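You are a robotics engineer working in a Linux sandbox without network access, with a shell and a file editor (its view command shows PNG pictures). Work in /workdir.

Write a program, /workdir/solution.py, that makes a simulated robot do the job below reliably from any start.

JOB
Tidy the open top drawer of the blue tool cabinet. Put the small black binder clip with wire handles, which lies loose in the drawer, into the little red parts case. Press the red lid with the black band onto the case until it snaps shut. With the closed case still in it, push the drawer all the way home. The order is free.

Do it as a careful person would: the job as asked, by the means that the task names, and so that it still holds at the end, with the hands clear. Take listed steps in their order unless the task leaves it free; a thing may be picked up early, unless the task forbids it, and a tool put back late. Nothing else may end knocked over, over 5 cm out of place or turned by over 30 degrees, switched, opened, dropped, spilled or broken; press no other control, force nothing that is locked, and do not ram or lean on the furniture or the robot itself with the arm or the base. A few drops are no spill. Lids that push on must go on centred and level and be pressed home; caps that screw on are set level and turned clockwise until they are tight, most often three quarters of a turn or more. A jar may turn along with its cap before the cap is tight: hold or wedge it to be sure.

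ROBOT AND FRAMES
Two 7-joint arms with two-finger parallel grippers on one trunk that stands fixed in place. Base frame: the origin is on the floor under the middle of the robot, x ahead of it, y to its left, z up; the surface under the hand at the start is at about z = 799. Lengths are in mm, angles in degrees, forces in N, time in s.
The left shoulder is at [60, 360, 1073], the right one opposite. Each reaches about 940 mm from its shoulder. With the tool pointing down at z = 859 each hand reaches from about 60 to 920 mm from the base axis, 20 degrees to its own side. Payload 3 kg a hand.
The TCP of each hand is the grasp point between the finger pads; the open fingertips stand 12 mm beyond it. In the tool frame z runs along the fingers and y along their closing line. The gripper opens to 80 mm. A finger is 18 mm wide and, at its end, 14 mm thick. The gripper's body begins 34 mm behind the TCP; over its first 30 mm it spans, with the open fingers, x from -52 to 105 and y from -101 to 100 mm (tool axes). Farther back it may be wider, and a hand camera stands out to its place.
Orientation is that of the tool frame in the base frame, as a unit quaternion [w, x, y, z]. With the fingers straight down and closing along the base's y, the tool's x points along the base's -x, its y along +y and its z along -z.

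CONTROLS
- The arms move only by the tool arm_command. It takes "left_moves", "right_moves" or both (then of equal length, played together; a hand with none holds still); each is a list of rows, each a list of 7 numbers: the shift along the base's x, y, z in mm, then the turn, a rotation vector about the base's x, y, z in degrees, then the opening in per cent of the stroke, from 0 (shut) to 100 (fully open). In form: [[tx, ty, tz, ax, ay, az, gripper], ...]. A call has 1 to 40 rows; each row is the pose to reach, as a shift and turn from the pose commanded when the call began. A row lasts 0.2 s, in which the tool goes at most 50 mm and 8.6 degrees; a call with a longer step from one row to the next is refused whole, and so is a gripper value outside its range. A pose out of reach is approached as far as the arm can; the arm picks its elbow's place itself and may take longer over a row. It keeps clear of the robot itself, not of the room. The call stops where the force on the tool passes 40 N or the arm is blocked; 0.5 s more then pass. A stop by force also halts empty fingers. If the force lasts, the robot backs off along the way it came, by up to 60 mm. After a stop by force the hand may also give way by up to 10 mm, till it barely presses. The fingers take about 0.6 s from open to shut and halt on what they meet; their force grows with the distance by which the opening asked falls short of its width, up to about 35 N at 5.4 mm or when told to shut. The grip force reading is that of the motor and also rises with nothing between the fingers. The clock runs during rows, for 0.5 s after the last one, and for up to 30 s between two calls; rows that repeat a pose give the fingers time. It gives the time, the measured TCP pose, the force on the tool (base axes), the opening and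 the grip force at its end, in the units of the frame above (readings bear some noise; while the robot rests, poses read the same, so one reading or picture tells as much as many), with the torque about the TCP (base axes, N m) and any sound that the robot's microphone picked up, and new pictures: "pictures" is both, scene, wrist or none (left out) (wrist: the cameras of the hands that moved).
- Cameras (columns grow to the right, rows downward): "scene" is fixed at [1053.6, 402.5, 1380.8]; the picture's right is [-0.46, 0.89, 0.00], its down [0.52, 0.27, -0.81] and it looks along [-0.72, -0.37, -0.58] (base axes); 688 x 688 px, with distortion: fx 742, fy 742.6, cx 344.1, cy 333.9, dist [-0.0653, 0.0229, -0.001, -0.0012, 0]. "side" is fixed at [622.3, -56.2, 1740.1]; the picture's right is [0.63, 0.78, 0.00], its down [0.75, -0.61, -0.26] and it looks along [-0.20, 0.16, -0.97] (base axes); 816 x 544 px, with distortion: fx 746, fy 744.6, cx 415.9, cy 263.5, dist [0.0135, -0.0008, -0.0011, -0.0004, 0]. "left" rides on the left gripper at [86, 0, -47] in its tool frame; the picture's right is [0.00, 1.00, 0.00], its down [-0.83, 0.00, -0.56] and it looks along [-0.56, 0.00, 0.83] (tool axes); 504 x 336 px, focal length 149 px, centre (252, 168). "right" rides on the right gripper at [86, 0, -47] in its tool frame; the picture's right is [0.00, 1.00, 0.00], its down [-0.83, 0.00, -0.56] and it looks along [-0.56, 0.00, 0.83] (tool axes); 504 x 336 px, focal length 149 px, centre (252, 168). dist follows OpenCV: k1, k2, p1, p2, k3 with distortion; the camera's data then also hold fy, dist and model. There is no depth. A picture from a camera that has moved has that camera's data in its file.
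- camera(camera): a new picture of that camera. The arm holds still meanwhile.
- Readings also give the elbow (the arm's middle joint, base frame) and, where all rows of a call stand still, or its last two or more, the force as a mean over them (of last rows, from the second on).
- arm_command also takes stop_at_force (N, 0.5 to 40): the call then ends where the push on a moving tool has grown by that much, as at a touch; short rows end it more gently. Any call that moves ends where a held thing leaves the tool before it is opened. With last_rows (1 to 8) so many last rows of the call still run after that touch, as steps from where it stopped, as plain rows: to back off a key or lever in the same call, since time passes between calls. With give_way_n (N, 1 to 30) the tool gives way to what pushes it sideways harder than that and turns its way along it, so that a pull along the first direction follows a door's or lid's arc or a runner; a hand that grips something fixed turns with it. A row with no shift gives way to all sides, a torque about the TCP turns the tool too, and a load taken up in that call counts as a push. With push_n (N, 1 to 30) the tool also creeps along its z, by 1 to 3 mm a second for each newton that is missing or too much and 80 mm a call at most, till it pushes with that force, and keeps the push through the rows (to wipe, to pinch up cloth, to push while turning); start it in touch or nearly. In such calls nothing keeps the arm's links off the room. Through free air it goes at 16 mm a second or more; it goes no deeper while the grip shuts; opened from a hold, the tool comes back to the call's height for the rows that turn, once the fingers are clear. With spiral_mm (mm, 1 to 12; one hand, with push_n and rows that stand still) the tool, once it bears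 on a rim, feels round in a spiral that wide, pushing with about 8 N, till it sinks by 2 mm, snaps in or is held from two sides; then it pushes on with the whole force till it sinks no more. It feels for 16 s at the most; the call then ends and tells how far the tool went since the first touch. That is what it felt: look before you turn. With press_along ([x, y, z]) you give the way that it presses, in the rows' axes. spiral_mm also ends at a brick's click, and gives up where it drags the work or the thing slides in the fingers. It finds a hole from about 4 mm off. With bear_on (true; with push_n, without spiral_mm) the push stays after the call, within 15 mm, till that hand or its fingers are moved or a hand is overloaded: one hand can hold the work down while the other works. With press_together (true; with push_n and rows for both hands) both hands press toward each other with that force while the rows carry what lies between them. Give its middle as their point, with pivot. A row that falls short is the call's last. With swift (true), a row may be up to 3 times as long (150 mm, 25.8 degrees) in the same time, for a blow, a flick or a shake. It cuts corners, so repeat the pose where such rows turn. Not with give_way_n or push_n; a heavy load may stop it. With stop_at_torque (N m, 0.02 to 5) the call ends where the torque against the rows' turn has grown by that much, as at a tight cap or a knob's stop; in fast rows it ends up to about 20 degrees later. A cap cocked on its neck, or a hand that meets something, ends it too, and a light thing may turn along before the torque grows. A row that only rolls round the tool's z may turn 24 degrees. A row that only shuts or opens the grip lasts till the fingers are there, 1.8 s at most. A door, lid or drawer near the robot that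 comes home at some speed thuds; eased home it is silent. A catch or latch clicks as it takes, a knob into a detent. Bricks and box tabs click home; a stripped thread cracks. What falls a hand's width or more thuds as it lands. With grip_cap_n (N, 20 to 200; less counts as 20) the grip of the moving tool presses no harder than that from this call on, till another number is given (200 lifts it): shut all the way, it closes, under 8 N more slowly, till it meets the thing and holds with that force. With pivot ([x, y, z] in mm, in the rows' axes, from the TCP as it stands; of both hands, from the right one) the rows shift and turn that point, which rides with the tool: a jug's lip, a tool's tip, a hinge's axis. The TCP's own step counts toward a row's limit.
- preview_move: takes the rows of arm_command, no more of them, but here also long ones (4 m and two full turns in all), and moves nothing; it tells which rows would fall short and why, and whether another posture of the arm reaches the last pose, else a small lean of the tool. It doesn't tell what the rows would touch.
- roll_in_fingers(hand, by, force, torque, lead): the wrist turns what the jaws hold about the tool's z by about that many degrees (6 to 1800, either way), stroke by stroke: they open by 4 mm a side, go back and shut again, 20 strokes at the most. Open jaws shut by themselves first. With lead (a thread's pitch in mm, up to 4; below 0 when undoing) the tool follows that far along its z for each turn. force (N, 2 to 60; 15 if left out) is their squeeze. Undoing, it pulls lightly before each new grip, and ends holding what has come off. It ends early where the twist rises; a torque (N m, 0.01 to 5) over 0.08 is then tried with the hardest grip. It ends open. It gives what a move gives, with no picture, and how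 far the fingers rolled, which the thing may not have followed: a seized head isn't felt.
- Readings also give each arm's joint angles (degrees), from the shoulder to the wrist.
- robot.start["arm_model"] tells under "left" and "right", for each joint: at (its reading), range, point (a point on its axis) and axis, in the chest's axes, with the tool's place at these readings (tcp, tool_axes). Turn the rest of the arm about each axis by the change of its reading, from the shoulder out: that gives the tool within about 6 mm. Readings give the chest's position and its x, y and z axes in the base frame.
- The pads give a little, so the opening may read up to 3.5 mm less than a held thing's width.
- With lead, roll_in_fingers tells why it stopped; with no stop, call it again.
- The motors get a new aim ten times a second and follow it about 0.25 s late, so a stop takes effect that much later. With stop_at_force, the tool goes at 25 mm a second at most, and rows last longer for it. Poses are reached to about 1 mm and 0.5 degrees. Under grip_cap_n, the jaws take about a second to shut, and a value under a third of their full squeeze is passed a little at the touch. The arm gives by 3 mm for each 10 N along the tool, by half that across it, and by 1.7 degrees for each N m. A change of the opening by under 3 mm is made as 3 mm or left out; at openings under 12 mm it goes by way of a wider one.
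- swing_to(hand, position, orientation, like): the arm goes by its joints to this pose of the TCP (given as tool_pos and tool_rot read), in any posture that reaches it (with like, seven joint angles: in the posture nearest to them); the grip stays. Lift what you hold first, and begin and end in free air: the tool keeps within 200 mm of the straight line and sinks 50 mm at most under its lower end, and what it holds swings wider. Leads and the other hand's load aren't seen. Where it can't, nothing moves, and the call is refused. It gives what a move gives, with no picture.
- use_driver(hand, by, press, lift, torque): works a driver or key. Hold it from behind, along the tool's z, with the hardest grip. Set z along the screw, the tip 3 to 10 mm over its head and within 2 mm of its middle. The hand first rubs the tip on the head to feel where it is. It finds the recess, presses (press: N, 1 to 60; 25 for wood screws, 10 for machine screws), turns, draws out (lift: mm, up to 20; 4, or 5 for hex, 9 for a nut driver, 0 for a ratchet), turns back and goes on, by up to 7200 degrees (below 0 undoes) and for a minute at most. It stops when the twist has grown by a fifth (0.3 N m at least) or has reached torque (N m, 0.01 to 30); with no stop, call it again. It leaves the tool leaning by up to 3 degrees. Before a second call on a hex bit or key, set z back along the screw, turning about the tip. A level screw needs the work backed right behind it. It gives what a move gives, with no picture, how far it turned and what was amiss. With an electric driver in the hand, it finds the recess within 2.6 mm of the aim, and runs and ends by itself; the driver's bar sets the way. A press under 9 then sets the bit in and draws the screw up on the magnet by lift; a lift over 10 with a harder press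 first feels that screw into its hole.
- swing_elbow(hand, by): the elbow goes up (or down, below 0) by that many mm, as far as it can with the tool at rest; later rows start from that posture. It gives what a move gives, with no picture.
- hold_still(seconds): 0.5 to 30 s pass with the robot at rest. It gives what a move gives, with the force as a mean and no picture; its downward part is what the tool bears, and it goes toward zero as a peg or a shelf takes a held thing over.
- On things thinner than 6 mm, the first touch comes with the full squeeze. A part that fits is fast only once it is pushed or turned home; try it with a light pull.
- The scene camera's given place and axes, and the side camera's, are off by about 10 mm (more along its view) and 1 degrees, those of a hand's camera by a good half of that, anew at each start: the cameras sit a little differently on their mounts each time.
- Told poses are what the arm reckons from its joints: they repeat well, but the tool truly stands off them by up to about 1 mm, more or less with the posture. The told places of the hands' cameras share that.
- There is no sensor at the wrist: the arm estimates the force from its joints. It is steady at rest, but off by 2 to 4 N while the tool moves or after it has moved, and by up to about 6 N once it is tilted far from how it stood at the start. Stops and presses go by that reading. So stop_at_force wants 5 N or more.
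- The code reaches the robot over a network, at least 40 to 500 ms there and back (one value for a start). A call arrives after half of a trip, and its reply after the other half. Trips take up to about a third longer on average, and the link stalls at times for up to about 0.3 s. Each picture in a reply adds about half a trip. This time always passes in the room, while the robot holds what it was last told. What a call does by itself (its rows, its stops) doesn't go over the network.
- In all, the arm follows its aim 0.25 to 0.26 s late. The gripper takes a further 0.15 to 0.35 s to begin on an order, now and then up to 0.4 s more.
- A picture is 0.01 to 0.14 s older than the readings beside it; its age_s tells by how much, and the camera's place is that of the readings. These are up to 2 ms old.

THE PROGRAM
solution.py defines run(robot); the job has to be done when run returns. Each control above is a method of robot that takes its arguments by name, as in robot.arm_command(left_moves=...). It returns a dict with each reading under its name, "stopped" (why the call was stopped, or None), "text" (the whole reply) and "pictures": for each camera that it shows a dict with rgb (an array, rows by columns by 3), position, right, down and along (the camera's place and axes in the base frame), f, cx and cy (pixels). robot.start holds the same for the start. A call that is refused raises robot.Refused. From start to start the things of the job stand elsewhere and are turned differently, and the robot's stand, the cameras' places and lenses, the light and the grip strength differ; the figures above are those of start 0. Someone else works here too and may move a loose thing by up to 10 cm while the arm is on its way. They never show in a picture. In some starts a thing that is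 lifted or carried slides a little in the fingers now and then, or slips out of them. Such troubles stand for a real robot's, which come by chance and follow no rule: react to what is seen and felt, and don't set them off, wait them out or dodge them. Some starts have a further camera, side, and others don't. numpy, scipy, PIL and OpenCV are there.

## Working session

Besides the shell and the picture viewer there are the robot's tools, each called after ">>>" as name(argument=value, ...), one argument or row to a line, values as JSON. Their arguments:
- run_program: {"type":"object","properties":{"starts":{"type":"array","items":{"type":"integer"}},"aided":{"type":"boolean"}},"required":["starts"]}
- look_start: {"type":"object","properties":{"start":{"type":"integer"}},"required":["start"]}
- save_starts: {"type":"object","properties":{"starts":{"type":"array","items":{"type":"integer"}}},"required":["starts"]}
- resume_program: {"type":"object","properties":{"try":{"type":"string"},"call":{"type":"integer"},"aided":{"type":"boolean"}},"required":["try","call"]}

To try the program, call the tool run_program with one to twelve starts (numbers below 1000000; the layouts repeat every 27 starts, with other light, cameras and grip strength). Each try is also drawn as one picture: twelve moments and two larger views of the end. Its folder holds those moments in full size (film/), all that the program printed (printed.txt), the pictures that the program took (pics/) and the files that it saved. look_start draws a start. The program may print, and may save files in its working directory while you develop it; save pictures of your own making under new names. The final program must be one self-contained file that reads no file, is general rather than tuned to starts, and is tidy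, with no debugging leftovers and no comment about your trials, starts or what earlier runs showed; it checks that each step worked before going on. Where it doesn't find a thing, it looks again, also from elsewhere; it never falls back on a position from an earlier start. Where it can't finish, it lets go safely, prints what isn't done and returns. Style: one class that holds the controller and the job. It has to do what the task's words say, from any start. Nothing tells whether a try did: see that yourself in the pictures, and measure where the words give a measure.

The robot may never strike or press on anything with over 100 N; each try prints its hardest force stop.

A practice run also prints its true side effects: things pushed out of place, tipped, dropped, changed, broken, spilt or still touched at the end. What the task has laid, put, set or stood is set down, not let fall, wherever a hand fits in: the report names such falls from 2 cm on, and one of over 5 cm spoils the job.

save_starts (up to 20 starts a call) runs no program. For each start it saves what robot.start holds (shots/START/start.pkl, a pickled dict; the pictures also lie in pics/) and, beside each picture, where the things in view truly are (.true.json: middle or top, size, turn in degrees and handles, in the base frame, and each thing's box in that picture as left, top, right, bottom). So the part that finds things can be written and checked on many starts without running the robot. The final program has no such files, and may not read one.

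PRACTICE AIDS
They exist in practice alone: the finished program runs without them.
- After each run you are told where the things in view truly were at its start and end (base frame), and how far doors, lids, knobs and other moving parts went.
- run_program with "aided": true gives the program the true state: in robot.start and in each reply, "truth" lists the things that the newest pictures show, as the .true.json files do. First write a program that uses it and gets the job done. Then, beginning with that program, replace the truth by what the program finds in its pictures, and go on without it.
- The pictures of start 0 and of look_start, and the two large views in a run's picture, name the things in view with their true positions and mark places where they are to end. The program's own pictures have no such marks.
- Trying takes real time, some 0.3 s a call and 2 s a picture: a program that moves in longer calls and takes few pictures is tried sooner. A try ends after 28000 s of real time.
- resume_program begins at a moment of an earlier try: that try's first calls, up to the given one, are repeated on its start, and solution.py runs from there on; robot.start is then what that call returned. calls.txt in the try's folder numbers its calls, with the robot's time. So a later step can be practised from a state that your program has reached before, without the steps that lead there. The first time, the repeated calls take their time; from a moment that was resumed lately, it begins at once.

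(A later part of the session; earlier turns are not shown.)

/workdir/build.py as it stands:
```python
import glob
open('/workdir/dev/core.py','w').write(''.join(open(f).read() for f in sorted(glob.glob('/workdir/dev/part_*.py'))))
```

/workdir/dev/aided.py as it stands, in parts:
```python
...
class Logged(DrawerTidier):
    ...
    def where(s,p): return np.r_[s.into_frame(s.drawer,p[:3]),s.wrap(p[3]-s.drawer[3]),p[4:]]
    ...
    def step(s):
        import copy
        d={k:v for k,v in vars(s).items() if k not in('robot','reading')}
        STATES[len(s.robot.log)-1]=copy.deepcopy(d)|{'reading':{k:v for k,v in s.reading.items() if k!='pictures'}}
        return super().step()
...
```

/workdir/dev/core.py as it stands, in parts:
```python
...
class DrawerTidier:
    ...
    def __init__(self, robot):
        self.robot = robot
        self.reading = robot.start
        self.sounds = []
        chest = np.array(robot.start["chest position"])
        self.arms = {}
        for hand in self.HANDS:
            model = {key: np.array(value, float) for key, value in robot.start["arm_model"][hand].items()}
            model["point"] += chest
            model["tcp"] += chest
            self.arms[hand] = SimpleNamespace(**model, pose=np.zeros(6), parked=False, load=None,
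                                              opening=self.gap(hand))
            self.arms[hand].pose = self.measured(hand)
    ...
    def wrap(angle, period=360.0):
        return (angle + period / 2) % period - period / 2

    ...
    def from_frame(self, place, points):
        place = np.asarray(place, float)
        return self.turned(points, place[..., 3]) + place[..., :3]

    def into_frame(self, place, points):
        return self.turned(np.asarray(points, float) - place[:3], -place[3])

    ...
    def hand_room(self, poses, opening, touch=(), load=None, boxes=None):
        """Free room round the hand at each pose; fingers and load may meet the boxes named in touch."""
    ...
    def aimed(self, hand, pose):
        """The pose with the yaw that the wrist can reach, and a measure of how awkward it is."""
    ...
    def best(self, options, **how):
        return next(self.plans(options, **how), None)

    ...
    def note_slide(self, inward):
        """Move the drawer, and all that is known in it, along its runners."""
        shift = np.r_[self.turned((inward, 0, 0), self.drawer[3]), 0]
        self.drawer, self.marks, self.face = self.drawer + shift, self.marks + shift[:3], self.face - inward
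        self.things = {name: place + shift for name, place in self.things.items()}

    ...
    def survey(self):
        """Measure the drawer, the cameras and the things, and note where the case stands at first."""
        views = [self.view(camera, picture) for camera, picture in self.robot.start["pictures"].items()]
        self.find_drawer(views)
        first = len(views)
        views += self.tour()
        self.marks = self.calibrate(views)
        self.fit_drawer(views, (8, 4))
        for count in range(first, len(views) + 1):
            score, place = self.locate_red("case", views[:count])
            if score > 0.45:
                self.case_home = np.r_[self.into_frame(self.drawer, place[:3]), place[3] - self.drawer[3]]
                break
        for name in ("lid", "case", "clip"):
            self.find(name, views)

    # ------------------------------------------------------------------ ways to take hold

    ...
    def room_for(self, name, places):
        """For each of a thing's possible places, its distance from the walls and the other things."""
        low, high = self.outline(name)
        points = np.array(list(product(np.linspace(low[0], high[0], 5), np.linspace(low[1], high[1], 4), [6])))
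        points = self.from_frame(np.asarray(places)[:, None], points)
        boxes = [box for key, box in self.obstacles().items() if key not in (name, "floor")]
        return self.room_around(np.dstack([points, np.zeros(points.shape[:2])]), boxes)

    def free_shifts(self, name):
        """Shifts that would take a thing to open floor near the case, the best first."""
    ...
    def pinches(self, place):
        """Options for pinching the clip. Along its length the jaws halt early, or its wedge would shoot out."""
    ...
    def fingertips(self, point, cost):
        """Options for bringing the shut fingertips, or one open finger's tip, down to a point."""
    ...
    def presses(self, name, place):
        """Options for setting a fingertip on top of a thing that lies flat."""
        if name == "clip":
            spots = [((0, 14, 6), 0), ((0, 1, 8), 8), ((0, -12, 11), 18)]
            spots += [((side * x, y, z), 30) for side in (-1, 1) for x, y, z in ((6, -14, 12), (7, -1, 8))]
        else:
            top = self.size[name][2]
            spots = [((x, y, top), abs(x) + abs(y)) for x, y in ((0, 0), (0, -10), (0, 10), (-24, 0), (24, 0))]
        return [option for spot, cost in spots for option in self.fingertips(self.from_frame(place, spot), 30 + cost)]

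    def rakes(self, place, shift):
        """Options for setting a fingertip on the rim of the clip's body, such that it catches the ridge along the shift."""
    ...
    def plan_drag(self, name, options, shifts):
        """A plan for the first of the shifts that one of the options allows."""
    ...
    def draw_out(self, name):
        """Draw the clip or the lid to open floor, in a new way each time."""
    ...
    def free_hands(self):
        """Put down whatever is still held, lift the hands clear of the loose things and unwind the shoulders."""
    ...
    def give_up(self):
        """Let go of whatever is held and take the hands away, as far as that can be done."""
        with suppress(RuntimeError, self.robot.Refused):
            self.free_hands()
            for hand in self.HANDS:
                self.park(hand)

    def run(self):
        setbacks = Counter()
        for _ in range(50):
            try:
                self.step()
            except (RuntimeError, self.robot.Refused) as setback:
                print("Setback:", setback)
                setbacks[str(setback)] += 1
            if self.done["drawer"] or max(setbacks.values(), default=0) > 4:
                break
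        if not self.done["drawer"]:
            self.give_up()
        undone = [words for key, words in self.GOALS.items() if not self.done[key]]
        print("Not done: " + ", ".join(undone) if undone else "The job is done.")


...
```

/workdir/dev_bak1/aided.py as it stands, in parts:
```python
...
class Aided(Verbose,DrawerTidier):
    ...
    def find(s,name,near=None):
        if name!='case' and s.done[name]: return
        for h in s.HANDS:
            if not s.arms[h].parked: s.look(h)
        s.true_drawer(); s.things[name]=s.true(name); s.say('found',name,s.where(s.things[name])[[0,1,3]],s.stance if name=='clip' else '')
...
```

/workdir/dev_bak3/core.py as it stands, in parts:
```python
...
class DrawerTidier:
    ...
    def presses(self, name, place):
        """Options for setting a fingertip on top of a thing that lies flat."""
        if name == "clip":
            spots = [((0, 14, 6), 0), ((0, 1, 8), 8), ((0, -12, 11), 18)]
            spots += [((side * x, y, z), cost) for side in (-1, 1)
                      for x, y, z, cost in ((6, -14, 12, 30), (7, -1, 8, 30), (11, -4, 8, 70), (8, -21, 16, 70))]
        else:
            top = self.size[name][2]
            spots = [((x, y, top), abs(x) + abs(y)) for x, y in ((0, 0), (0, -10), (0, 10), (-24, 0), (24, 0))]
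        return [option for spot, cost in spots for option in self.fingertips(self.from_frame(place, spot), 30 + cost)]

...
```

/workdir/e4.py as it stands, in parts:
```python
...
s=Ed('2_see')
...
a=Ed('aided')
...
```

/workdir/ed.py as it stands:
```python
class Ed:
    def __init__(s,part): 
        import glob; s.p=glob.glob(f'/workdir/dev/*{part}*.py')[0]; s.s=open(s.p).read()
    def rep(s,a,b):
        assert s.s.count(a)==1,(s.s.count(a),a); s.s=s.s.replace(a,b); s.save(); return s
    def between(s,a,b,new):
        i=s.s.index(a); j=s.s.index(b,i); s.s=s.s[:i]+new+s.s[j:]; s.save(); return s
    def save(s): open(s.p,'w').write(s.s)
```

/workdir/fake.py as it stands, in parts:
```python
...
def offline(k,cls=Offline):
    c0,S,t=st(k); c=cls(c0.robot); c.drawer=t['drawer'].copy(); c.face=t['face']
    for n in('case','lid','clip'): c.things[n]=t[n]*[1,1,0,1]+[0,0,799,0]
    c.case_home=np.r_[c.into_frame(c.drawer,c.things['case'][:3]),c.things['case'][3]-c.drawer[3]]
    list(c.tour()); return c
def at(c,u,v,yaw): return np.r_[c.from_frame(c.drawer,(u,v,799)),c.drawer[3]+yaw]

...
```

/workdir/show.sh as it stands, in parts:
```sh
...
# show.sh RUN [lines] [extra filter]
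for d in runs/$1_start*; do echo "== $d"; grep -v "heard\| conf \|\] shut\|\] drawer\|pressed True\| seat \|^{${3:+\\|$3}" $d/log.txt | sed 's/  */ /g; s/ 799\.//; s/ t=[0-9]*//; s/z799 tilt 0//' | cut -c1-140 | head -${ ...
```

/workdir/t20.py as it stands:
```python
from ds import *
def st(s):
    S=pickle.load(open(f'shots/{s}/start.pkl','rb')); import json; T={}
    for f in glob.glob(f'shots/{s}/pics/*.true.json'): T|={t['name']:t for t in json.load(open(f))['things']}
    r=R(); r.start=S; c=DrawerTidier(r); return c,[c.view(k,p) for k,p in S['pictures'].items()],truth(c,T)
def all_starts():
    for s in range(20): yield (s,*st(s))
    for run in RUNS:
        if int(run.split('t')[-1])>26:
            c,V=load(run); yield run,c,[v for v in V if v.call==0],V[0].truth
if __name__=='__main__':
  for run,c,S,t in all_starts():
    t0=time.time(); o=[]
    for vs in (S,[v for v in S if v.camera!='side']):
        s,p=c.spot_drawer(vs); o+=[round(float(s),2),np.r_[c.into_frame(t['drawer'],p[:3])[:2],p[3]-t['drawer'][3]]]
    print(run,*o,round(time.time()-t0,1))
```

```bash
cd /workdir && for d in runs/041_*; do echo "== $d"; grep -v "heard\| conf \|\] shut\|pressed True\| seat \|found lid" $d/log.txt | sed 's/  */ /g; s/ 799\.//; s/ t=[0-9]*//; s/z799 tilt 0//' | cut -c1-130; done; grep -h "heard" runs/041_*/log.txt | sed 's/.*!! //' | sort | uniq -c
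```

```text
== runs/041_start109
[0] drawer [458.2 102.1 0. -45.3] 318
[28] found case [ 217.3 -105.8 87.7] 1.01 err [-1 -1 1] 
[42] found clip [ 79.5 158. 174. ] lying 0.51 z799 err [-2 2 -3] 
[42] surveyed [457.4 107.3 0. -45. ] 313 10 home [ 217.1 -105.3 87.3]
[45] drag lid [ 131.9 -150.8 90.2] left [ 131.9 -150.8 824.5 60. 0. 0. ] open 0.0 by [-6.9 39.4 0. ]
[61] pick case left [ 215.6 -149.3 838. -2.3 0. 0. ] w 3
[68] set down [ 188.3 -193.5 838. -22.7 0. 0. ]
[76] found case [ 207.1 -155.6 67.3] 0.91 err [0 3 0] 
[76] drag clip [ 79.5 158. 174. ] left [ 123.4 131.9 817. -105. 0. 0. ] open 80.0 by [ 65. -112.6 0. ]
[102] found clip [142.5 47. 178. ] lying 0.48 0.26 0.17 z799 err [-1 4 1] 
[102] pick clip left [143.1 65. 814. -92. 0. 0. ] w 32
[126] in case True done 0.43 0.19 0.25 z802 [803.0, 820.0]
[126] pick lid left [ 123.9 -106.5 815.4 -89.8 -10. 0. ] w 52
[150] pick case left [ 197.6 -182.9 835.9 -112.9 30. 0. ] w 50
[157] set down [ 203.4 -132.8 835.9 -101.7 30. 0. ]
[166] found case [ 208.4 -104.8 77.8] 0.90 err [0 1 0] 
The job is done.
== runs/041_start113
[0] drawer [399. 54.3 0. 0.2] 308
[27] found case [ 243.6 -214.4 72.2] 1.00 err [1 1 0] 
[39] found clip [ 37.6 123.7 -158. ] lying 0.48 z799 err [ 1 -1 2] 
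[39] surveyed [400.1 52.7 0. -0. ] 310 12 home [ 243.9 -215.3 72.4]
[46] OPEN WIDER True 350 369.9
[46] drag clip [ 37.6 123.7 -158. ] left [ 39.5 110.7 819.6 180. -24. 0. ] open 0.0 by [ 99.6 -83.6 0. ]
[70] found clip [ 137.6 41.7 -158. ] lying 0.54 0.29 0.21 z799 err [0 0 2] 
[70] pick clip left [130.8 58.3 814. -68. 0. 0. ] w 32
[88] in case True done 0.49 0.18 0.17 z802 [803.0, 820.0]
[88] pick lid left [ 131.5 -153.3 815.4 -89.9 10. 0. ] w 52
The job is done.
== runs/041_start114
[0] drawer [459.4 -35.9 0. 45.3] 307
[29] found case [ 95.7 79.8 169.9] 1.02 err [-2 0 0] 
[40] found clip [ 187.5 -2. -178. ] lying 0.55 z799 err [-1 0 0] 
[40] surveyed [458.1 -36.3 0. 45. ] 311 12 home [ 96. 78.8 169.8]
[40] pick clip left [186.9 16. 814. -88. 0. 0. ] w 32
[57] in case True done 0.34 0.19 0.25 z802 [803.0, 820.0]
[57] pick lid left [ 130.9 -148.6 815.4 -90. -10. 0. ] w 52
The job is done.
== runs/041_start116
[0] drawer [ 443.8 -100.4 0. 0.8] 314
[28] found case [ 99.5 241.3 32.6] 0.89 err [-1 0 0] 
[38] found clip [208.8 166.2 110. ] lying 0.44 z799 err [ 0 2 -1] 
[38] surveyed [448.2 -99.9 0. 0.2] 312 12 home [100.2 242. 33.2]
[38] stroke case [ 99.5 241.3 32.6] left [101. 238.8 839.9 -60. 30. 0. ] open 0 by [ 11.8 -67. 0. ]
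[50] found case [114.8 187.7 30.7] 1.00 err [-1 1 0] 
[50] pick clip left [225.7 172.4 814. 20. 0. 0. ] w 32
[71] in case True done 0.48 0.20 0.15 z802 [803.0, 820.0]
[71] pick lid right [ 131.2 -150.4 814. 90. 0. 0. ] w 52
[98] pick case left [ 93.5 174.6 833. -149. 0. 0. ] w 50
[108] set down [ 89.6 201.2 833. -137.8 0. 0. ]
[117] found case [108.4 218.4 41.8] 1.00 err [0 1 0] 
The job is done.
== runs/041_start117
[0] drawer [458.2 178.7 0. -45.3] 309
[33] found case [ 65. 225.1 141.1] 1.01 err [0 1 0] 
[41] found clip [ 241.9 119.6 -146. ] lying 0.40 z799 err [-13 64 0] 
[41] surveyed [460. 178.2 0. -44.8] 311 12 home [ 64.9 225. 141.3]
[41] pick case left [ 98.9 197.8 838. 51.1 0. 0. ] w 3
[48] set down [129.7 180.3 838. 41.3 0. 0. ]
[56] found case [101.3 212.5 131.7] 0.96 err [0 0 0] 
[56] pick clip left [230.1 137. 816.9 124. 30. 0. ] w 32
[59] DOUBT clip ['0.40', '0.04', '0.62'] err [-13 64 0] 
Setback: the clip is no longer where it was
[72] found clip [ 296.5 84. -146. ] lying 0.63 z799 err [0 1 0] 
[79] OPEN WIDER True 351 370.3
[79] pick clip left [284.2 100.9 816.9 139. 30. 0. ] w 32
[99] in case True done 0.43 0.13 0.18 z802 [803.0, 820.0]
[99] pick lid left [ 131.5 -150.8 814. -90. 0. 0. ] w 52
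[123] pick case left [115.1 189. 835.9 -48.2 30. 0. ] w 50
[130] set down [ 90.1 207.5 835.9 -38.7 30. 0. ]
[138] found case [ 67.6 225.5 141. ] 0.95 err [0 0 0] 
The job is done.
== runs/041_start118
[0] drawer [306.1 -47.6 0. -0.3] 308
[27] found case [217.9 -12.5 50.8] 1.02 err [-1 -2 0] 
[39] found clip [ 264.2 187. -146. ] lying 0.46 z799 err [-1 0 1] 
[39] surveyed [298. -51. 0. -0.1] 312 11 home [218.4 -13.7 51.6]
[46] OPEN WIDER True 351 370.3
[46] pick clip left [254.2 201.9 814. -41. 0. 0. ] w 32
[63] in case True done 0.41 0.11 0.09 z802 [803.0, 820.0]
[63] pick lid left [ 131.3 -150.4 814. -89.9 0. 0. ] w 52
The job is done.
      6 heard: click
      6 heard: snap
```

```bash
cd /workdir
rm -rf dev_bak4; cp -r dev dev_bak4; python3 build.py; cp dev/core.py solution.py; cat dev/part_2_pictures.py
```

```text
    # ------------------------------------------------------------------ pictures

    def block(self, frame, low, high):
        """An upright box as a block: (origin, axes, low corner, high corner)."""
        return frame[:3], self.turned(np.eye(3), frame[3]).T, np.array(low, float), np.array(high, float)

    def robot_blocks(self):
        """Blocks that cover the arms, the hands and what they hold."""
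        blocks = []
        for hand, arm in self.arms.items():
            pose = self.measured(hand)
            fingers = [self.finger_balls(self.gap(hand), side) for side in (-1, 1)]
            parts = [part for balls in fingers for part in (balls[:12], balls[8:])] + self.hand_parts()
            blocks += [(pose[:3], self.tool_axes(pose), (balls[:, :3] - balls[:, 3:]).min(0) - 3,
                        (balls[:, :3] + balls[:, 3:]).max(0) + 3) for balls in parts]
            blocks += [self.block(np.r_[ball[:3], 0], [-ball[3]] * 3, [ball[3]] * 3)
                       for ball in self.arm_balls(hand, self.joints(hand))]
        return blocks

    def view(self, camera, picture):
        """A picture without lens distortion, with its camera's told data and the robot's parts as they stood."""
        lens = np.array([(picture["f"], 0, picture["cx"] - 0.5),
                         (0, picture.get("fy", picture["f"]), picture["cy"] - 0.5), (0, 0, 1)])
        rgb = cv2.undistort(picture["rgb"].astype(np.float32), lens, np.array(picture.get("dist", np.zeros(5))))
        axes = Rotation.from_matrix(np.transpose([picture[key] for key in ("right", "down", "along")]))
        return SimpleNamespace(camera=camera, rgb=rgb, lens=lens, position=np.array(picture["position"], float),
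                               axes=axes, robot=self.robot_blocks())

    def eye(self, view):
        """The camera's position and axes, corrected for how it sits on its mount."""
        shift, turn = self.mounts[view.camera].reshape(2, 3)
        return view.position + view.axes.apply(shift), (view.axes * Rotation.from_rotvec(turn, degrees=True)).as_matrix()

    def project(self, view, points):
        position, axes = self.eye(view)
        rays = (points - position) @ axes @ view.lens.T
        return rays[..., :2] / np.maximum(rays[..., 2:], 1e-3)

    def pixel_size(self, view, points):
        position, axes = self.eye(view)
        return np.maximum((points - position) @ axes[:, 2], 1) / view.lens[0, 0]

    def top_view(self, view, cells, fine=1):
        """The picture laid onto a level grid, with fine by fine pixels for each cell."""
        position, axes = self.eye(view)
        plane = np.c_[(cells[0, 1] - cells[0, 0]) / fine, (cells[1, 0] - cells[0, 0]) / fine, cells[0, 0] - position]
        return cv2.warpPerspective(view.rgb, view.lens @ axes.T @ plane, (fine * cells.shape[1], fine * len(cells)),
                                   flags=cv2.INTER_LINEAR | cv2.WARP_INVERSE_MAP, borderMode=cv2.BORDER_REPLICATE)

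    def visible(self, view, points, blocks):
        """Which points lie in the picture and are hidden neither by the robot nor by these blocks."""
        pixels = self.project(view, points)
        seen = ((pixels > 3) & (pixels < np.array(view.rgb.shape[1::-1]) - 4)).all(-1)
        position = self.eye(view)[0]
        origins, axes, lows, highs = (np.array(column)[:, None] for column in zip(*view.robot, *blocks))
        start, rays = (position - origins) @ axes[:, 0], (points[seen] - position) @ axes[:, 0] + 1e-6
        first, second = (lows - start) / rays, (highs - start) / rays
        enter, leave = np.minimum(first, second).max(-1), np.maximum(first, second).min(-1)
        seen[seen] = ~((0 < enter) & (enter < leave) & (enter < 0.99)).any(0)
        return seen

    @staticmethod
    def tint(cue, rgb):
        """How well colours answer to a cue, from -1 to 1."""
        red, green, blue = np.moveaxis(rgb, -1, 0)
        if cue == "red":
            return np.clip(((red - 1.5 * green + 0.5 * blue) / (0.4 * red + 60) - 0.3) / 0.1, -1, 1)
        if cue == "grey":
            return np.clip((0.2 - (red - green) / (red + 20)) / 0.08, -1, 1)
        if cue == "blue":
            return np.clip(((blue - red) / (blue + 20) - 0.2) / 0.1, -1, 1)
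        return np.clip((green - 100) / 30, -1, 1)

    def grid(self, frame, half, pitch):
        """Level points round a frame's origin, along its axes."""
        u, v = (pitch * np.arange(-int(size / pitch), int(size / pitch) + 1) for size in half)
        return self.from_frame(frame, np.stack(np.broadcast_arrays(u[:, None], v, 0), -1))

    def coverage(self, view, cells, blocks):
        """A view's weight at each cell of a grid: nothing where it is hidden, and the more the nearer it is."""
        rows, columns = (np.linspace(0, size - 1, min(size, 12 + size // 8)).round().astype(int) for size in cells.shape[:2])
        points = cells[np.ix_(rows, columns)]
        nearness = (200 / np.maximum(np.linalg.norm(points - view.position, axis=-1), 150)) ** 1.5
        return cv2.resize(np.float32(nearness * self.visible(view, points, blocks)), cells.shape[1::-1])

    def grain(self, view, cells):
        """How fine lines cross a grid's cells, as complex numbers of twice their angle."""
        pitch = np.linalg.norm(cells[0, 1] - cells[0, 0])
        grey = 16 * np.sqrt(cv2.cvtColor(self.top_view(view, cells, 2), cv2.COLOR_RGB2GRAY) + 10)
        grey = cv2.GaussianBlur(grey, (0, 0), 0.8)
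        grey -= cv2.GaussianBlur(grey, (0, 0), 4 / pitch)
        du, dv = (cv2.Scharr(grey, -1, *order) / (16 * pitch) for order in ((0, 1), (1, 0)))
        uu, uv, vv = (cv2.GaussianBlur(part, (0, 0), 1.2)[::2, ::2] for part in (du * du, du * dv, dv * dv))
        noise = 2.2 / np.clip(self.pixel_size(view, cells), 0.8, 2.5).astype(np.float32)
        return (vv - uu - 2j * uv) / (uu + vv + noise ** 2)

    def red_cover(self, view, cells):
        """Which cells of a grid the case or the lid covers in the view."""
        def square(size):
            return np.ones((int(size / np.linalg.norm(cells[0, 1] - cells[0, 0])) | 1,) * 2)

        red = cv2.morphologyEx(np.uint8(self.tint("red", self.top_view(view, cells)) > 0.9), cv2.MORPH_OPEN, square(5))
        return cv2.erode(cv2.dilate(red, square(48)), square(36))

    def layer(self, views, cue, cells, blocks, on_floor):
        """What the views, taken together, say for a cue at each cell of a level grid."""
        total, weights = np.zeros((2, *cells.shape[:2]), np.float32)
        for view in views:
            weight = self.coverage(view, cells, blocks)
            if not weight.any():
                continue
            if cue in ("line", "upright"):
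                evidence = self.grain(view, cells)
                weight *= 1 - self.red_cover(view, cells) * on_floor
            else:
                evidence = self.tint(cue, self.top_view(view, cells))
            if cue == "upright":
                steps = np.c_[cells[1, 0] - cells[0, 0], cells[0, 1] - cells[0, 0]]
                rays = cells - self.eye(view)[0]
                u, v = np.moveaxis(rays @ steps / np.linalg.norm(steps[:, 0]), -1, 0)
                evidence = np.float32((evidence * (u - 1j * v) ** 2).real / (u * u + v * v + (rays[..., 2] / 5) ** 2))
            total, weights = total + weight * evidence, weights + weight
        layer = total / (weights + 0.1)
        if cue == "line" and len(cells) > 50:
            long = int(80 / np.linalg.norm(cells[0, 1] - cells[0, 0])) | 1
            layer -= (np.minimum(ndimage.median_filter(layer.real, (1, long)), 0)
                      + np.maximum(ndimage.median_filter(layer.real, (long, 1)), 0))
        return layer

    def scan(self, views, template, frame, half, pitch, yaws, blocks=()):
        """Slide and turn a template over a level window. Gives the best score and its place.

        The template's entries are (cue, weight, points). The yaws count from the window's.
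        """
        cues, weights, points = zip(*[(cue, weight / len(points), point)
                                      for cue, weight, points in template for point in points])
        points = np.array(points, float)
        reach = int(np.linalg.norm(points[:, :2], axis=1).max() / pitch) + 2
        cells = self.grid(frame, np.add(half, reach * pitch), pitch)
        rows, columns = np.array(cells.shape[:2]) - 2 * reach
        layers = {(cue, z): self.layer(views, cue, cells + (0, 0, z), blocks, on_floor=frame[2] == self.FLOOR)
                  for cue, z in set(zip(cues, points[:, 2]))}
        best = (-np.inf, None)
        for yaw in yaws:
            corners = (self.turned(points, yaw)[:, :2] / pitch).round().astype(int) + reach
            spin = {"line": np.exp(-2j * np.radians(yaw))}
            scores = sum(np.real(np.complex64(weight * spin.get(cue, 1)) * layers[cue, z][i:i + rows, j:j + columns])
                         for cue, weight, z, (i, j) in zip(cues, weights, points[:, 2], corners))
            i, j = np.unravel_index(scores.argmax(), scores.shape)
            if scores[i, j] > best[0]:
                best = (scores[i, j], np.r_[cells[i + reach, j + reach], frame[3] + yaw])
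        return best

    def clip_template(self, stance, pitch):
        """The lines that the clip shows; those that face upward count most."""
        template = []
        for points, (x, y, z), outward in self.clip_lines(stance):
            weight = len(points) * np.clip(0.6 + 0.6 * outward[2], 0, 1)
            points[:, 2] = np.round(points[:, 2] / (2 * pitch)) * 2 * pitch
            upright = abs(z) > np.hypot(x, y)
            template += [("upright", weight, points) if upright else ("line", weight * np.exp(-2j * np.arctan2(y, x)), points)]
        total = sum(abs(weight) for _, weight, _ in template)
        return [(cue, weight / total, points) for cue, weight, points in template if weight]

    def spot_drawer(self, views):
        """Find the drawer roughly by its blue front, bright handle and dark floor, and the cabinet by its rail."""
        def row(u, v, z, count):
            return [(u, across, z) for across in np.linspace(-v, v, count)]

        front = [("blue", 0.3, row(-11, 306, 930, 25)), ("blue", -0.1, row(-11, 328, 930, 2) + row(-11, 345, 930, 2)),
                 ("blue", -0.1, row(-32, 280, 930, 15)), ("light", 0.25, row(-28, 282, 930, 15) + row(-45, 282, 930, 15)),
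                 ("light", -0.25, row(30, 280, 900, 8) + row(120, 280, 900, 8) + row(210, 280, 900, 8))]
        rail = [("blue", 0.5, row(0, 325, 940, 14) + row(0, 325, 964, 14)),
                ("blue", -0.5, row(0, 280, 922, 14) + row(0, 230, 982, 14))]
        _, place = self.scan(views, front, np.array([450.0, 0, 0, 0]), (400, 450), 8, range(-90, 91, 3))
        score, self.drawer = self.scan(views, front, place, (24, 40), 3, np.arange(-3, 3.1, 0.5))
        opened = np.r_[self.from_frame(self.drawer, (0.7 * self.DEPTH, 0, 0)), self.drawer[3]]
        _, place = self.scan(views, rail, opened, (0.3 * self.DEPTH, 0), 3, [0])
        self.face = self.into_frame(self.drawer, place[:3])[0]
        ends = [(cue, sign, row(u, half - sign * inset, z, 2)) for sign, inset in product((1, -1), (6, 16))
                for cue, u, half, z in (("blue", -11, 315, 930), ("light", -35, 291, 927), ("blue", self.face, 339, 952))]
        _, self.drawer = self.scan(views, ends, self.drawer, (3, 110), 3, [0])
        return score

    def furniture_blocks(self):
        return [self.block(*box) for name, box in self.furniture().items() if name != "floor"]

    def floor_window(self):
        """Frame and half size of the drawer's floor."""
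        return (np.r_[self.from_frame(self.drawer, (self.DEPTH / 2, 0, self.FLOOR)), self.drawer[3]],
                (self.DEPTH / 2, self.HALF_WIDTH))

    def specks(self, view):
        """Where the view shows small round light marks on the drawer's floor."""
        cells = self.grid(*self.floor_window(), 1.0)
        pale = cv2.GaussianBlur(self.top_view(view, cells)[..., 1:].mean(-1), (0, 0), 0.8)
        ground = cv2.morphologyEx(pale, cv2.MORPH_OPEN, np.ones((21, 21)))
        light = pale - ground
        labels, _ = ndimage.label(light > np.maximum(0.4 * ndimage.maximum_filter(light, 13), 12))
        found = []
        for label, part in enumerate(ndimage.find_objects(labels), 1):
            inside = labels[part] == label
            points, weights = cells[part][inside], light[part][inside]
            if 9 <= len(points) <= 260 and weights.max() > 28:
                narrow, wide = np.linalg.eigvalsh(np.cov(points[:, :2].T))
                if wide < 2.2 * narrow and len(points) > 11.5 * np.sqrt(narrow * wide):
                    found.append(np.average(points, 0, weights - 0.9 * weights.min()))
        found = np.reshape(found, (-1, 3))
        rims = found[:, None] + self.turned((6, 0, 0), np.arange(0, 360, 90))
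        return found[self.visible(view, rims, self.furniture_blocks()).all(1)]

    @staticmethod
    def agreeing_shift(points, marks, allowed, tolerance):
        """The allowed shift that brings most of the points onto marks, and how many those are."""
        shifts = marks[None] - points[:, None]
        choices = np.vstack([np.zeros(3), shifts[allowed(shifts)]])
        if not shifts.size:
            return choices[0], 0
        misses = np.linalg.norm(shifts - choices[:, None, None], axis=-1).min(-1)
        best = (np.maximum(1 - (misses / tolerance) ** 2, 0).sum(1) - np.linalg.norm(choices, axis=1) / 100).argmax()
        return choices[best], int((misses[best] < tolerance).sum())

    def calibrate(self, views):
        """Work out how the cameras sit on their mounts from the marks that several views share. Gives those."""
        views = sorted(views, key=lambda view: view.camera not in self.HANDS)
        for tolerance in (7.0, 3.0):
            pooled, sightings = np.zeros((0, 3)), []
            for view in views:
                points = self.specks(view)
                limit = 50 if view.camera not in self.HANDS else 22
                shift, _ = self.agreeing_shift(points, pooled, lambda shifts: np.linalg.norm(shifts, axis=-1) < limit,
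                                               tolerance)
                pooled = np.vstack([pooled, points + shift])
                sightings += [(view, pixel) for pixel in self.project(view, points)]
            if len(pooled) < 2:
                return pooled
            labels = fclusterdata(pooled, tolerance, "distance", method="average")
            shared = [label for label in set(labels) if (labels == label).sum() > 1]
            marks = np.reshape([pooled[labels == label].mean(0) for label in shared], (-1, 3))
            seen = []
            for view in views:
                own = [(shared.index(label), pixel) for label, (source, pixel) in zip(labels, sightings)
                       if source is view and label in shared]
                seen += [(view, *map(np.array, zip(*own)))] if own else []
            spread = np.ravel([self.MOUNT_SPREAD[camera in self.HANDS] for camera in self.CAMERAS])

            def misfit(values):
                self.mounts = dict(zip(self.CAMERAS, values[:24].reshape(4, 6)))
                marks[:, :2] = values[24:].reshape(-1, 2)
                errors = [(self.project(view, marks[which]) - pixels).ravel() / 0.35 for view, which, pixels in seen]
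                return np.concatenate([np.arcsinh(error) for error in errors] + [values[:24] / spread])

            start = np.r_[np.ravel(list(self.mounts.values())), marks[:, :2].ravel()]
            misfit(least_squares(misfit, start, x_scale="jac", max_nfev=40).x)
        return marks

    def silhouette(self, view, block, radius):
        """Points on the outline of a block with rounded edges, with their ways along and out of it."""
        origin, axes, low, high = block
        eye = (self.eye(view)[0] - origin) @ axes
        ends, facing = np.array([low, high]), np.array([eye < low, eye > high])
        rows = []
        for along, first, second in product(range(3), (0, 1), (0, 1)):
            a, b = (along + 1) % 3, (along + 2) % 3
            length = high[along] - low[along] - 2 * radius - 4
            if facing[first, a] != facing[second, b] and length > 0:
                way, out, middle = np.eye(3)[along], np.zeros(3), (low + high) / 2
                out[[a, b]], middle[[a, b]] = (2 * first - 1, 2 * second - 1), (ends[first, a], ends[second, b])
                normal = np.cross(way, middle - eye)
                normal *= np.sign(normal @ out) / np.linalg.norm(normal)
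                rows += [(middle + radius * (normal - out) + share * length * way, way, normal)
                         for share in np.linspace(-0.5, 0.5, int(np.clip(length / 5, 2, 24)))]
        return np.reshape(rows, (-1, 3, 3)).transpose(1, 0, 2)

    def trace(self, view, part, reach, blocks):
        """Where the outline of a coloured part truly runs in the view, within reach of where it should.

        Gives points in the part's frame, the pixels found for them, the outward ways in the picture
        and the number of points in sight for which no edge was found.
        """
        block, radius, mix = part
        points, ways, normals = self.silhouette(view, block, radius)
        origin, axes = block[:2]
        places = points @ axes.T + origin
        seen = self.visible(view, places + 0.5 * normals @ axes.T, blocks)
        if not seen.any():
            return points[seen], np.zeros((0, 2)), np.zeros((0, 2)), 0
        points, places, ways, normals = points[seen], places[seen], ways[seen] @ axes.T, normals[seen] @ axes.T
        pixels = self.project(view, places)
        outward = (self.project(view, places + ways) - pixels)[:, ::-1] * (1, -1)
        outward *= (np.sign(((self.project(view, places + normals) - pixels) * outward).sum(1))
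                    / np.linalg.norm(outward, axis=1))[:, None]
        limit = np.clip(reach / self.pixel_size(view, places), 2, 30)
        steps = np.arange(-int(limit.max()) - 3, int(limit.max()) + 3.1, 0.25)
        samples = np.float32(pixels[:, None] + steps[:, None] * outward[:, None])
        profile = cv2.remap(view.rgb, samples, None, cv2.INTER_LINEAR, borderMode=cv2.BORDER_REPLICATE) @ mix
        fall = -4 * ndimage.gaussian_filter1d(profile, 3.5, order=1)
        peak = np.where(abs(steps) <= limit[:, None], fall, -np.inf).argmax(1)
        before, top, after = (fall[np.arange(len(peak)), peak + step] for step in (-1, 0, 1))
        good = (top > 4) & (top > before) & (top >= after)
        offset = steps[peak][good] + 0.125 * (before - after)[good] / (before - 2 * top + after)[good]
        return points[good], pixels[good] + offset[:, None] * outward[good], outward[good], (~good).sum()

    def fit(self, views, parts_at, start, spread, reaches, blocks=()):
        """The values near start for which the parts' outlines lie best on the edges in the views.

        Also tells, for each point of the outlines that is in sight, whether an edge runs through it.
        """
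        def misfit(trial):
            frames = [part[0][:2] for part in parts_at(trial)]
            errors = [((self.project(view, points @ frames[index][1].T + frames[index][0]) - pixels) * outward).sum(1)
                      for view, index, points, pixels, outward, _ in traces]
            return np.concatenate([*errors, (trial - start) / spread])

        values = np.array(start, float)
        for reach in reaches:
            traces = [(view, index, *self.trace(view, part, reach, blocks))
                      for view in views for index, part in enumerate(parts_at(values))]
            values = least_squares(misfit, values, loss="cauchy", f_scale=max(reach / 5, 0.6), x_scale=spread,
                                   max_nfev=12, xtol=1e-5, ftol=1e-4).x
        return values, np.r_[abs(misfit(values)[:-len(values)]) < 1.2, np.zeros(sum(trace[-1] for trace in traces))]

    def fit_drawer(self, views, reaches):
        """Fit the drawer's place to its blue front, its handle and the cabinet's top rail."""
        def parts_at(values):
            drawer = np.r_[values[:2], 0, values[2]]
            cabinet = np.r_[self.from_frame(drawer, (values[3], 0, 0)), values[2]]
            return [(self.block(drawer, *self.DRAWER["panel"]), 0, self.BLUE),
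                    (self.block(drawer, *self.DRAWER["handle"]), 0, self.LIGHT),
                    (self.block(cabinet, *self.CABINET["rail"]), 0, self.BLUE)]

        for reach in reaches:
            values, _ = self.fit(views, parts_at, np.r_[self.drawer[[0, 1, 3]], self.face], (30, 30, 3, 30), [reach],
                                 self.furniture_blocks())
            self.drawer, self.face = np.r_[values[:2], 0, values[2]], values[3]

    def red_template(self, name):
        """Where the open case, or the lid with its black band, is red and where it is not."""
        def patch(xs, ys, z):
            return list(product(xs, ys, [z]))

        if name == "case":
            rim = patch(range(-42, 43, 14), (-22, 22), 39) + patch((-42, 42), (-8, 8), 39)
            return [("red", 0.7, rim), ("red", 0.3, patch((-42, 42), (-22, 0, 22), 3))]
        return [("red", 0.5, patch((-42, -21, 21, 42), (-22, 0, 22), 12)), ("red", -0.3, patch((-10, 10), (-20, 0, 20), 12)),
                ("red", -0.2, patch((-56, 56), (-15, 15), 12) + patch((-30, 30), (-36, 36), 12))]

    def red_parts(self, name, origin, axes):
        """The coloured parts of the case or the lid, as (block, rounding, mix of colours)."""
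        return [((origin, axes, np.array([-x, -y, foot]), np.array([x, y, top])), rounding, np.multiply(sign, self.RED))
                for x, y, foot, top, rounding, sign in self.SHAPES[name]]
```

```bash
cd /workdir && python3 - <<'E'
from ed import *
e=Ed('2_see')
e.rep('''            if score > 0.45:
                self.case_home = np.r_[self.into_frame(self.drawer, place[:3]), place[3] - self.drawer[3]]
                break
''','''            if score > 0.45:
                break
        else:
            self.find("case", views)
            place = self.things["case"]
        self.case_home = np.r_[self.into_frame(self.drawer, place[:3]), place[3] - self.drawer[3]]
''')
e=Ed('3_job')
e.rep('''        with suppress(RuntimeError, self.robot.Refused):
            self.free_hands()''','''        with suppress(*self.troubles):
            self.free_hands()''')
e.rep('''            except (RuntimeError, self.robot.Refused) as setback:''','''            except self.troubles as setback:''')
e=Ed('0_head')
e.rep('''        self.sounds = []
''','''        self.troubles = (RuntimeError, ValueError, LookupError, robot.Refused)
        self.sounds = []
''')
E
sed -i "s/if k not in('robot','reading')}/if k not in('robot','reading','troubles')}/" dev/aided.py
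python3 build.py; grep -n "class R" -A3 ds.py | head; cat > t64.py <<'E'
from fake import *
import sys,time
class O(Offline):
    def drag(s,name,options,shifts):
        plan=s.plan_drag(name,options,shifts)
        if plan is None: return False
        s.res=('rake' if len(shifts)==1 else 'press' if plan.pinch is None else 'pinch',plan.hand,where(s,plan.pose)[3:5]); return True
    def shift_case(s,away_from=None): s.res=('shift case',)
rng=np.random.default_rng(int(sys.argv[1]))
for k in rng.permutation(20)[:14]:
    c=offline(int(k),O); c.note_slide(-39)
    for _ in range(3):
        while True:
            front=rng.random()<0.7
            p=at(c,rng.uniform(20,80) if front else rng.uniform(240,300),rng.uniform(215,280),rng.uniform(-180,180))
            if c.room_for('clip',[p])[0]>5: break
        c.things['clip']=p; c.draws=0; t=time.time()
        try: c.draw_out('clip')
        except RuntimeError as e: c.res=('FAIL',)
        print(k,round(c.drawer[3]),where(c,p)[[0,1,3]].round(),*c.res,'%.0fs'%(time.time()-t),flush=True)
E
grep -q Refused ds.py || sed -i 's/^class R: *pass/class R: Refused=OSError/' ds.py; grep -n "class R" ds.py
(OMP_NUM_THREADS=1 timeout 560 python3 t64.py 1 > o64a.txt 2>&1 &) ; OMP_NUM_THREADS=1 timeout 560 python3 t64.py 2 > o64b.txt 2>&1; sleep 5; cat o64a.txt o64b.txt | awk '{print}' | grep -c . ; cat o64a.txt o64b.txt | grep -o "rake\|press\|pinch\|FAIL\|shift case" | sort | uniq -c; grep -h "FAIL\|Error\|rake\|shift" o64a.txt o64b.txt
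```

```text
6:class R: pass
7-def truth(c,T):
8-    d=T['top tool cabinet drawer']; yaw=np.degrees(np.arctan2(-d['axis'][1],-d['axis'][0])); yaw=round(yaw/15)*15.
9-    o={'drawer':np.r_[np.array([*d['centre'][:2],0])+c.turned((-103,0,0),yaw),yaw],'face':d['now']-18.5}
6:class R: Refused=OSError
26
AttributeError: 'R' object has no attribute 'swing_elbow'
AttributeError: 'R' object has no attribute 'swing_elbow'
```

```bash
cd /workdir && python3 - <<'E'
s=open('fake.py').read()
s=s.replace("c0,S,t=st(k); c=cls(c0.robot);","c0,S,t=st(k); c=cls(c0.robot); c.robot.swing_elbow=lambda **k: dict(c.reading);")
open('fake.py','w').write(s)
E
(OMP_NUM_THREADS=1 timeout 560 python3 t64.py 1 > o64a.txt 2>&1 &) ; OMP_NUM_THREADS=1 timeout 560 python3 t64.py 2 > o64b.txt 2>&1; sleep 5; cat o64a.txt o64b.txt | grep -c . ; cat o64a.txt o64b.txt | grep -o "rake\|press\|pinch\|FAIL\|shift case" | sort | uniq -c; grep -h "FAIL\|Error\|rake\|shift" o64a.txt o64b.txt
```

```text
84
      5 FAIL
     15 pinch
     64 press
1 -45 [ 36. 264. -79.] FAIL 9s
2 0 [ 37. 266. -90.] FAIL 8s
6 45 [ 46. 259. -28.] FAIL 22s
17 -45 [ 38. 257. 163.] FAIL 12s
16 -45 [ 60. 263. -85.] FAIL 27s
```

```bash
cd /workdir && cat > t65.py <<'E'
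from fake import *
import sys,time
CASES=((1,(36,264,-79)),(2,(37,266,-90)),(6,(46,259,-28)),(17,(38,257,163)),(16,(60,263,-85)))
for k,pl in CASES[int(sys.argv[1])::2]:
    c=offline(k); c.note_slide(-39); p=at(c,*pl); c.things['clip']=p; print('==',k,pl,'case',where(c,c.things['case'])[[0,1,3]].round())
    shifts=c.free_shifts('clip')
    old=[o for s in(-1,1) for x,y,z in((11,-4,8),(8,-21,16),(5,6,6),(6,20,5),(0,24,5)) for o in c.fingertips(c.from_frame(p,(s*x,y,z)),0)]
    for nm,opts in(('pinch',c.pinches(p)),('press',c.presses('clip',p)),('extra',old),('rake',c.rakes(p,shifts[0]))):
        ok=[o for o in opts if c.hand_room(o.pose,o.opening,('clip','floor'))[0]>=4] if len(opts)<0 else [o for op in {o.opening for o in opts} for g in [[o for o in opts if o.opening==op]] for o,r in zip(g,c.hand_room(np.array([o.pose for o in g]),op,('clip','floor'))) if r>=4]
        for o in ok: o.onward=[np.r_[shifts[0],0,0,0]]
        t=time.time(); plan=c.best(ok,touch=('clip','floor'),rise=65,tries=400)
        from collections import Counter
        print(nm,len(opts),'room ok',len(ok),Counter((int(c.wrap(o.pose[3]-c.drawer[3]).round()),int(o.pose[4])) for o in ok).most_common(5),'->',plan and (plan.hand,where(c,plan.pose)),'%.0fs'%(time.time()-t),flush=True)
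E
(OMP_NUM_THREADS=1 timeout 560 python3 t65.py 0 > o1.txt 2>&1 &) ; OMP_NUM_THREADS=1 timeout 560 python3 t65.py 1 > o2.txt 2>&1; sleep 20; cat o1.txt o2.txt | cut -c1-220
```

```text
== 1 (36, 264, -79) case [ 217. -105.  -93.]
pinch 576 room ok 0 [] -> None 0s
press 4032 room ok 0 [] -> None 0s
extra 5760 room ok 2 [((90, -30), 2)] -> None 0s
rake 384 room ok 0 [] -> None 0s
== 6 (46, 259, -28) case [ 97.  79. -10.]
pinch 576 room ok 0 [] -> None 0s
press 4032 room ok 1 [((165, -30), 1)] -> None 0s
extra 5760 room ok 7 [((-75, 44), 1), ((0, 44), 1), ((-180, -24), 1), ((-180, -30), 1), ((-60, 58), 1)] -> ('right', array([ 99.7, 260.7, 821.9, -75. ,  44. ,   0. ])) 0s
rake 9840 room ok 0 [] -> None 0s
== 16 (60, 263, -85) case [259.  -8.   1.]
pinch 576 room ok 0 [] -> None 0s
press 4032 room ok 13 [((90, -30), 3), ((-90, 30), 2), ((-90, 44), 2), ((90, -24), 2), ((75, -24), 1)] -> None 2s
extra 5760 room ok 37 [((90, -30), 6), ((-90, 30), 6), ((-90, 44), 6), ((75, -24), 4), ((75, -30), 4)] -> ('left', array([127.3, 252. , 817.9,  75. , -15. ,   0. ])) 3s
rake 240 room ok 0 [] -> None 0s
== 2 (37, 266, -90) case [257. 155. 124.]
pinch 576 room ok 0 [] -> None 0s
press 4032 room ok 0 [] -> None 0s
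extra 5760 room ok 6 [((90, -30), 2), ((-90, 30), 2), ((-90, 44), 2)] -> None 0s
rake 240 room ok 0 [] -> None 0s
== 17 (38, 257, 163) case [260. -35.  73.]
pinch 576 room ok 0 [] -> None 0s
press 4032 room ok 0 [] -> None 0s
extra 5760 room ok 4 [((-180, -30), 3), ((-180, -24), 1)] -> None 0s
rake 768 room ok 0 [] -> None 0s
```

```bash
cd /workdir && python3 - <<'E'
from ed import *
e=Ed('3_job')
e.rep('''            spots += [((side * x, y, z), 30) for side in (-1, 1) for x, y, z in ((6, -14, 12), (7, -1, 8))]
''','''            spots += [((side * x, y, z), cost) for side in (-1, 1)
                      for x, y, z, cost in ((6, -14, 12, 30), (7, -1, 8, 30), (6, 10, 6, 45), (6, 23, 5, 45))]
''')
E
python3 build.py; cat > t66.py <<'E'
from fake import *
import sys,time
exec(open('t64.py').read().split('rng=')[0])
CASES=((1,(36,264,-79)),(2,(37,266,-90)),(6,(46,259,-28)),(17,(38,257,163)),(16,(60,263,-85)))
for k,pl in CASES[int(sys.argv[1])::2]:
    c=offline(k,O); c.note_slide(-39); p=at(c,*pl); c.things['clip']=p; t=time.time()
    try: c.draw_out('clip')
    except RuntimeError as e: c.res=('FAIL',)
    print(k,round(c.drawer[3]),pl,*c.res,'%.0fs'%(time.time()-t),flush=True)
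    if c.res[0]=='FAIL':
        c.things['clip']=p; opts=c.presses('clip',p); ok=[o for op in {o.opening for o in opts} for g in [[o for o in opts if o.opening==op]] for o,r in zip(g,c.hand_room(np.array([o.pose for o in g]),op,('clip','floor'))) if r>=4]
        for o in ok:
            print('    ',where(c,o.pose),[np.round(c.aimed(h,o.pose)[1]) for h in c.HANDS],'static plan',bool(c.best([o],touch=('clip','floor'),rise=65)),'low rise',bool(c.best([o],touch=('clip','floor'),rise=25)))
E
(OMP_NUM_THREADS=1 timeout 560 python3 t66.py 0 > o1.txt 2>&1 &) ; OMP_NUM_THREADS=1 timeout 560 python3 t66.py 1 > o2.txt 2>&1; sleep 20; cat o1.txt o2.txt | cut -c1-220
```

```text
1 -45 (36, 264, -79) FAIL 16s
     [106.7 265.8 818.6  90.  -24.    0. ] [0.0, 29.0] static plan False low rise False
     [106.7 264.3 818.9  90.  -30.    0. ] [0.0, 24.0] static plan False low rise False
6 45 (46, 259, -28) press right [-90.  44.] 2s
2 0 (37, 266, -90) press right [ 90. -24.] 5s
17 -45 (38, 257, 163) FAIL 16s
     [  33.7  186.3  818.6 -180.   -24.     0. ] [28.0, inf] static plan False low rise False
     [  35.2  186.3  818.9 -180.   -30.     0. ] [32.0, inf] static plan False low rise False
```

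```bash
cd /workdir && python3 build.py && cp dev/core.py solution.py && python3 - <<'E'
import ast,re
src=open('solution.py').read(); T=ast.parse(src)
print('lines',src.count('\n'),'longest',max(map(len,src.split('\n'))),'over 120:',sum(len(l)>120 for l in src.split('\n')))
cls=[n for n in T.body if isinstance(n,ast.ClassDef)]; print([c.name for c in cls],[n.name for n in T.body if isinstance(n,ast.FunctionDef)])
names=[n.name for n in cls[0].body if isinstance(n,ast.FunctionDef)]+[t.id for n in cls[0].body if isinstance(n,ast.Assign) for t in ast.walk(n.targets[0]) if isinstance(t,ast.Name)]
print('unused members',[n for n in names if len(re.findall(r'\b'+n+r'\b',src))<2])
imps=[(a.asname or a.name) for n in T.body if isinstance(n,(ast.Import,ast.ImportFrom)) for a in n.names]
print('unused imports',[n for n in imps if len(re.findall(r'\b'+n+r'\b',src))<2])
attrs=set(re.findall(r'self\.(\w+) =',src)); print('write-only',[a for a in attrs if len(re.findall(r'self\.'+a+r'\b',src))<2])
for f in ast.walk(T):
    if isinstance(f,ast.FunctionDef):
        st={n.id for n in ast.walk(f) if isinstance(n,ast.Name) and isinstance(n.ctx,ast.Store)}|{a.arg for a in f.args.args}
        ld={n.id for n in ast.walk(f) if isinstance(n,ast.Name) and isinstance(n.ctx,ast.Load)}
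        if st-ld-{'_','self'}: print(f.name,st-ld-{'_','self'})
E
grep -n "print(\|open(\|truth\|pickle\|sleep\|imwrite" solution.py; grep -n -i "trial\|practi\|start [0-9]\|run [0-9]\|earlier" solution.py; awk 'length>120{print FILENAME":"FNR": "length}' dev/part_*.py
```

```text
lines 1793 longest 130 over 120: 20
['DrawerTidier'] ['run']
unused members ['__init__']
unused imports []
write-only []
robot_blocks {'arm'}
1782:                print("Setback:", setback)
1789:        print("Not done: " + ", ".join(undone) if undone else "The job is done.")
795:        def misfit(trial):
796:            frames = [part[0][:2] for part in parts_at(trial)]
799:            return np.concatenate([*errors, (trial - start) / spread])
dev/part_0_head.py:59: 121
dev/part_1_robot.py:65: 123
dev/part_2_pictures.py:32: 121
dev/part_2_pictures.py:81: 125
dev/part_2_pictures.py:161: 127
dev/part_2_pictures.py:171: 122
dev/part_2_pictures.py:181: 122
dev/part_2_pictures.py:345: 125
dev/part_2_see.py:33: 121
dev/part_2_see.py:51: 121
dev/part_2_see.py:52: 122
dev/part_2_see.py:87: 130
dev/part_3_job.py:147: 121
dev/part_3_job.py:232: 124
dev/part_3_job.py:398: 123
dev/part_3_job.py:435: 122
dev/part_3_job.py:461: 125
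dev/part_3_job.py:483: 123
dev/part_3_job.py:599: 122
dev/part_3_job.py:623: 126
```

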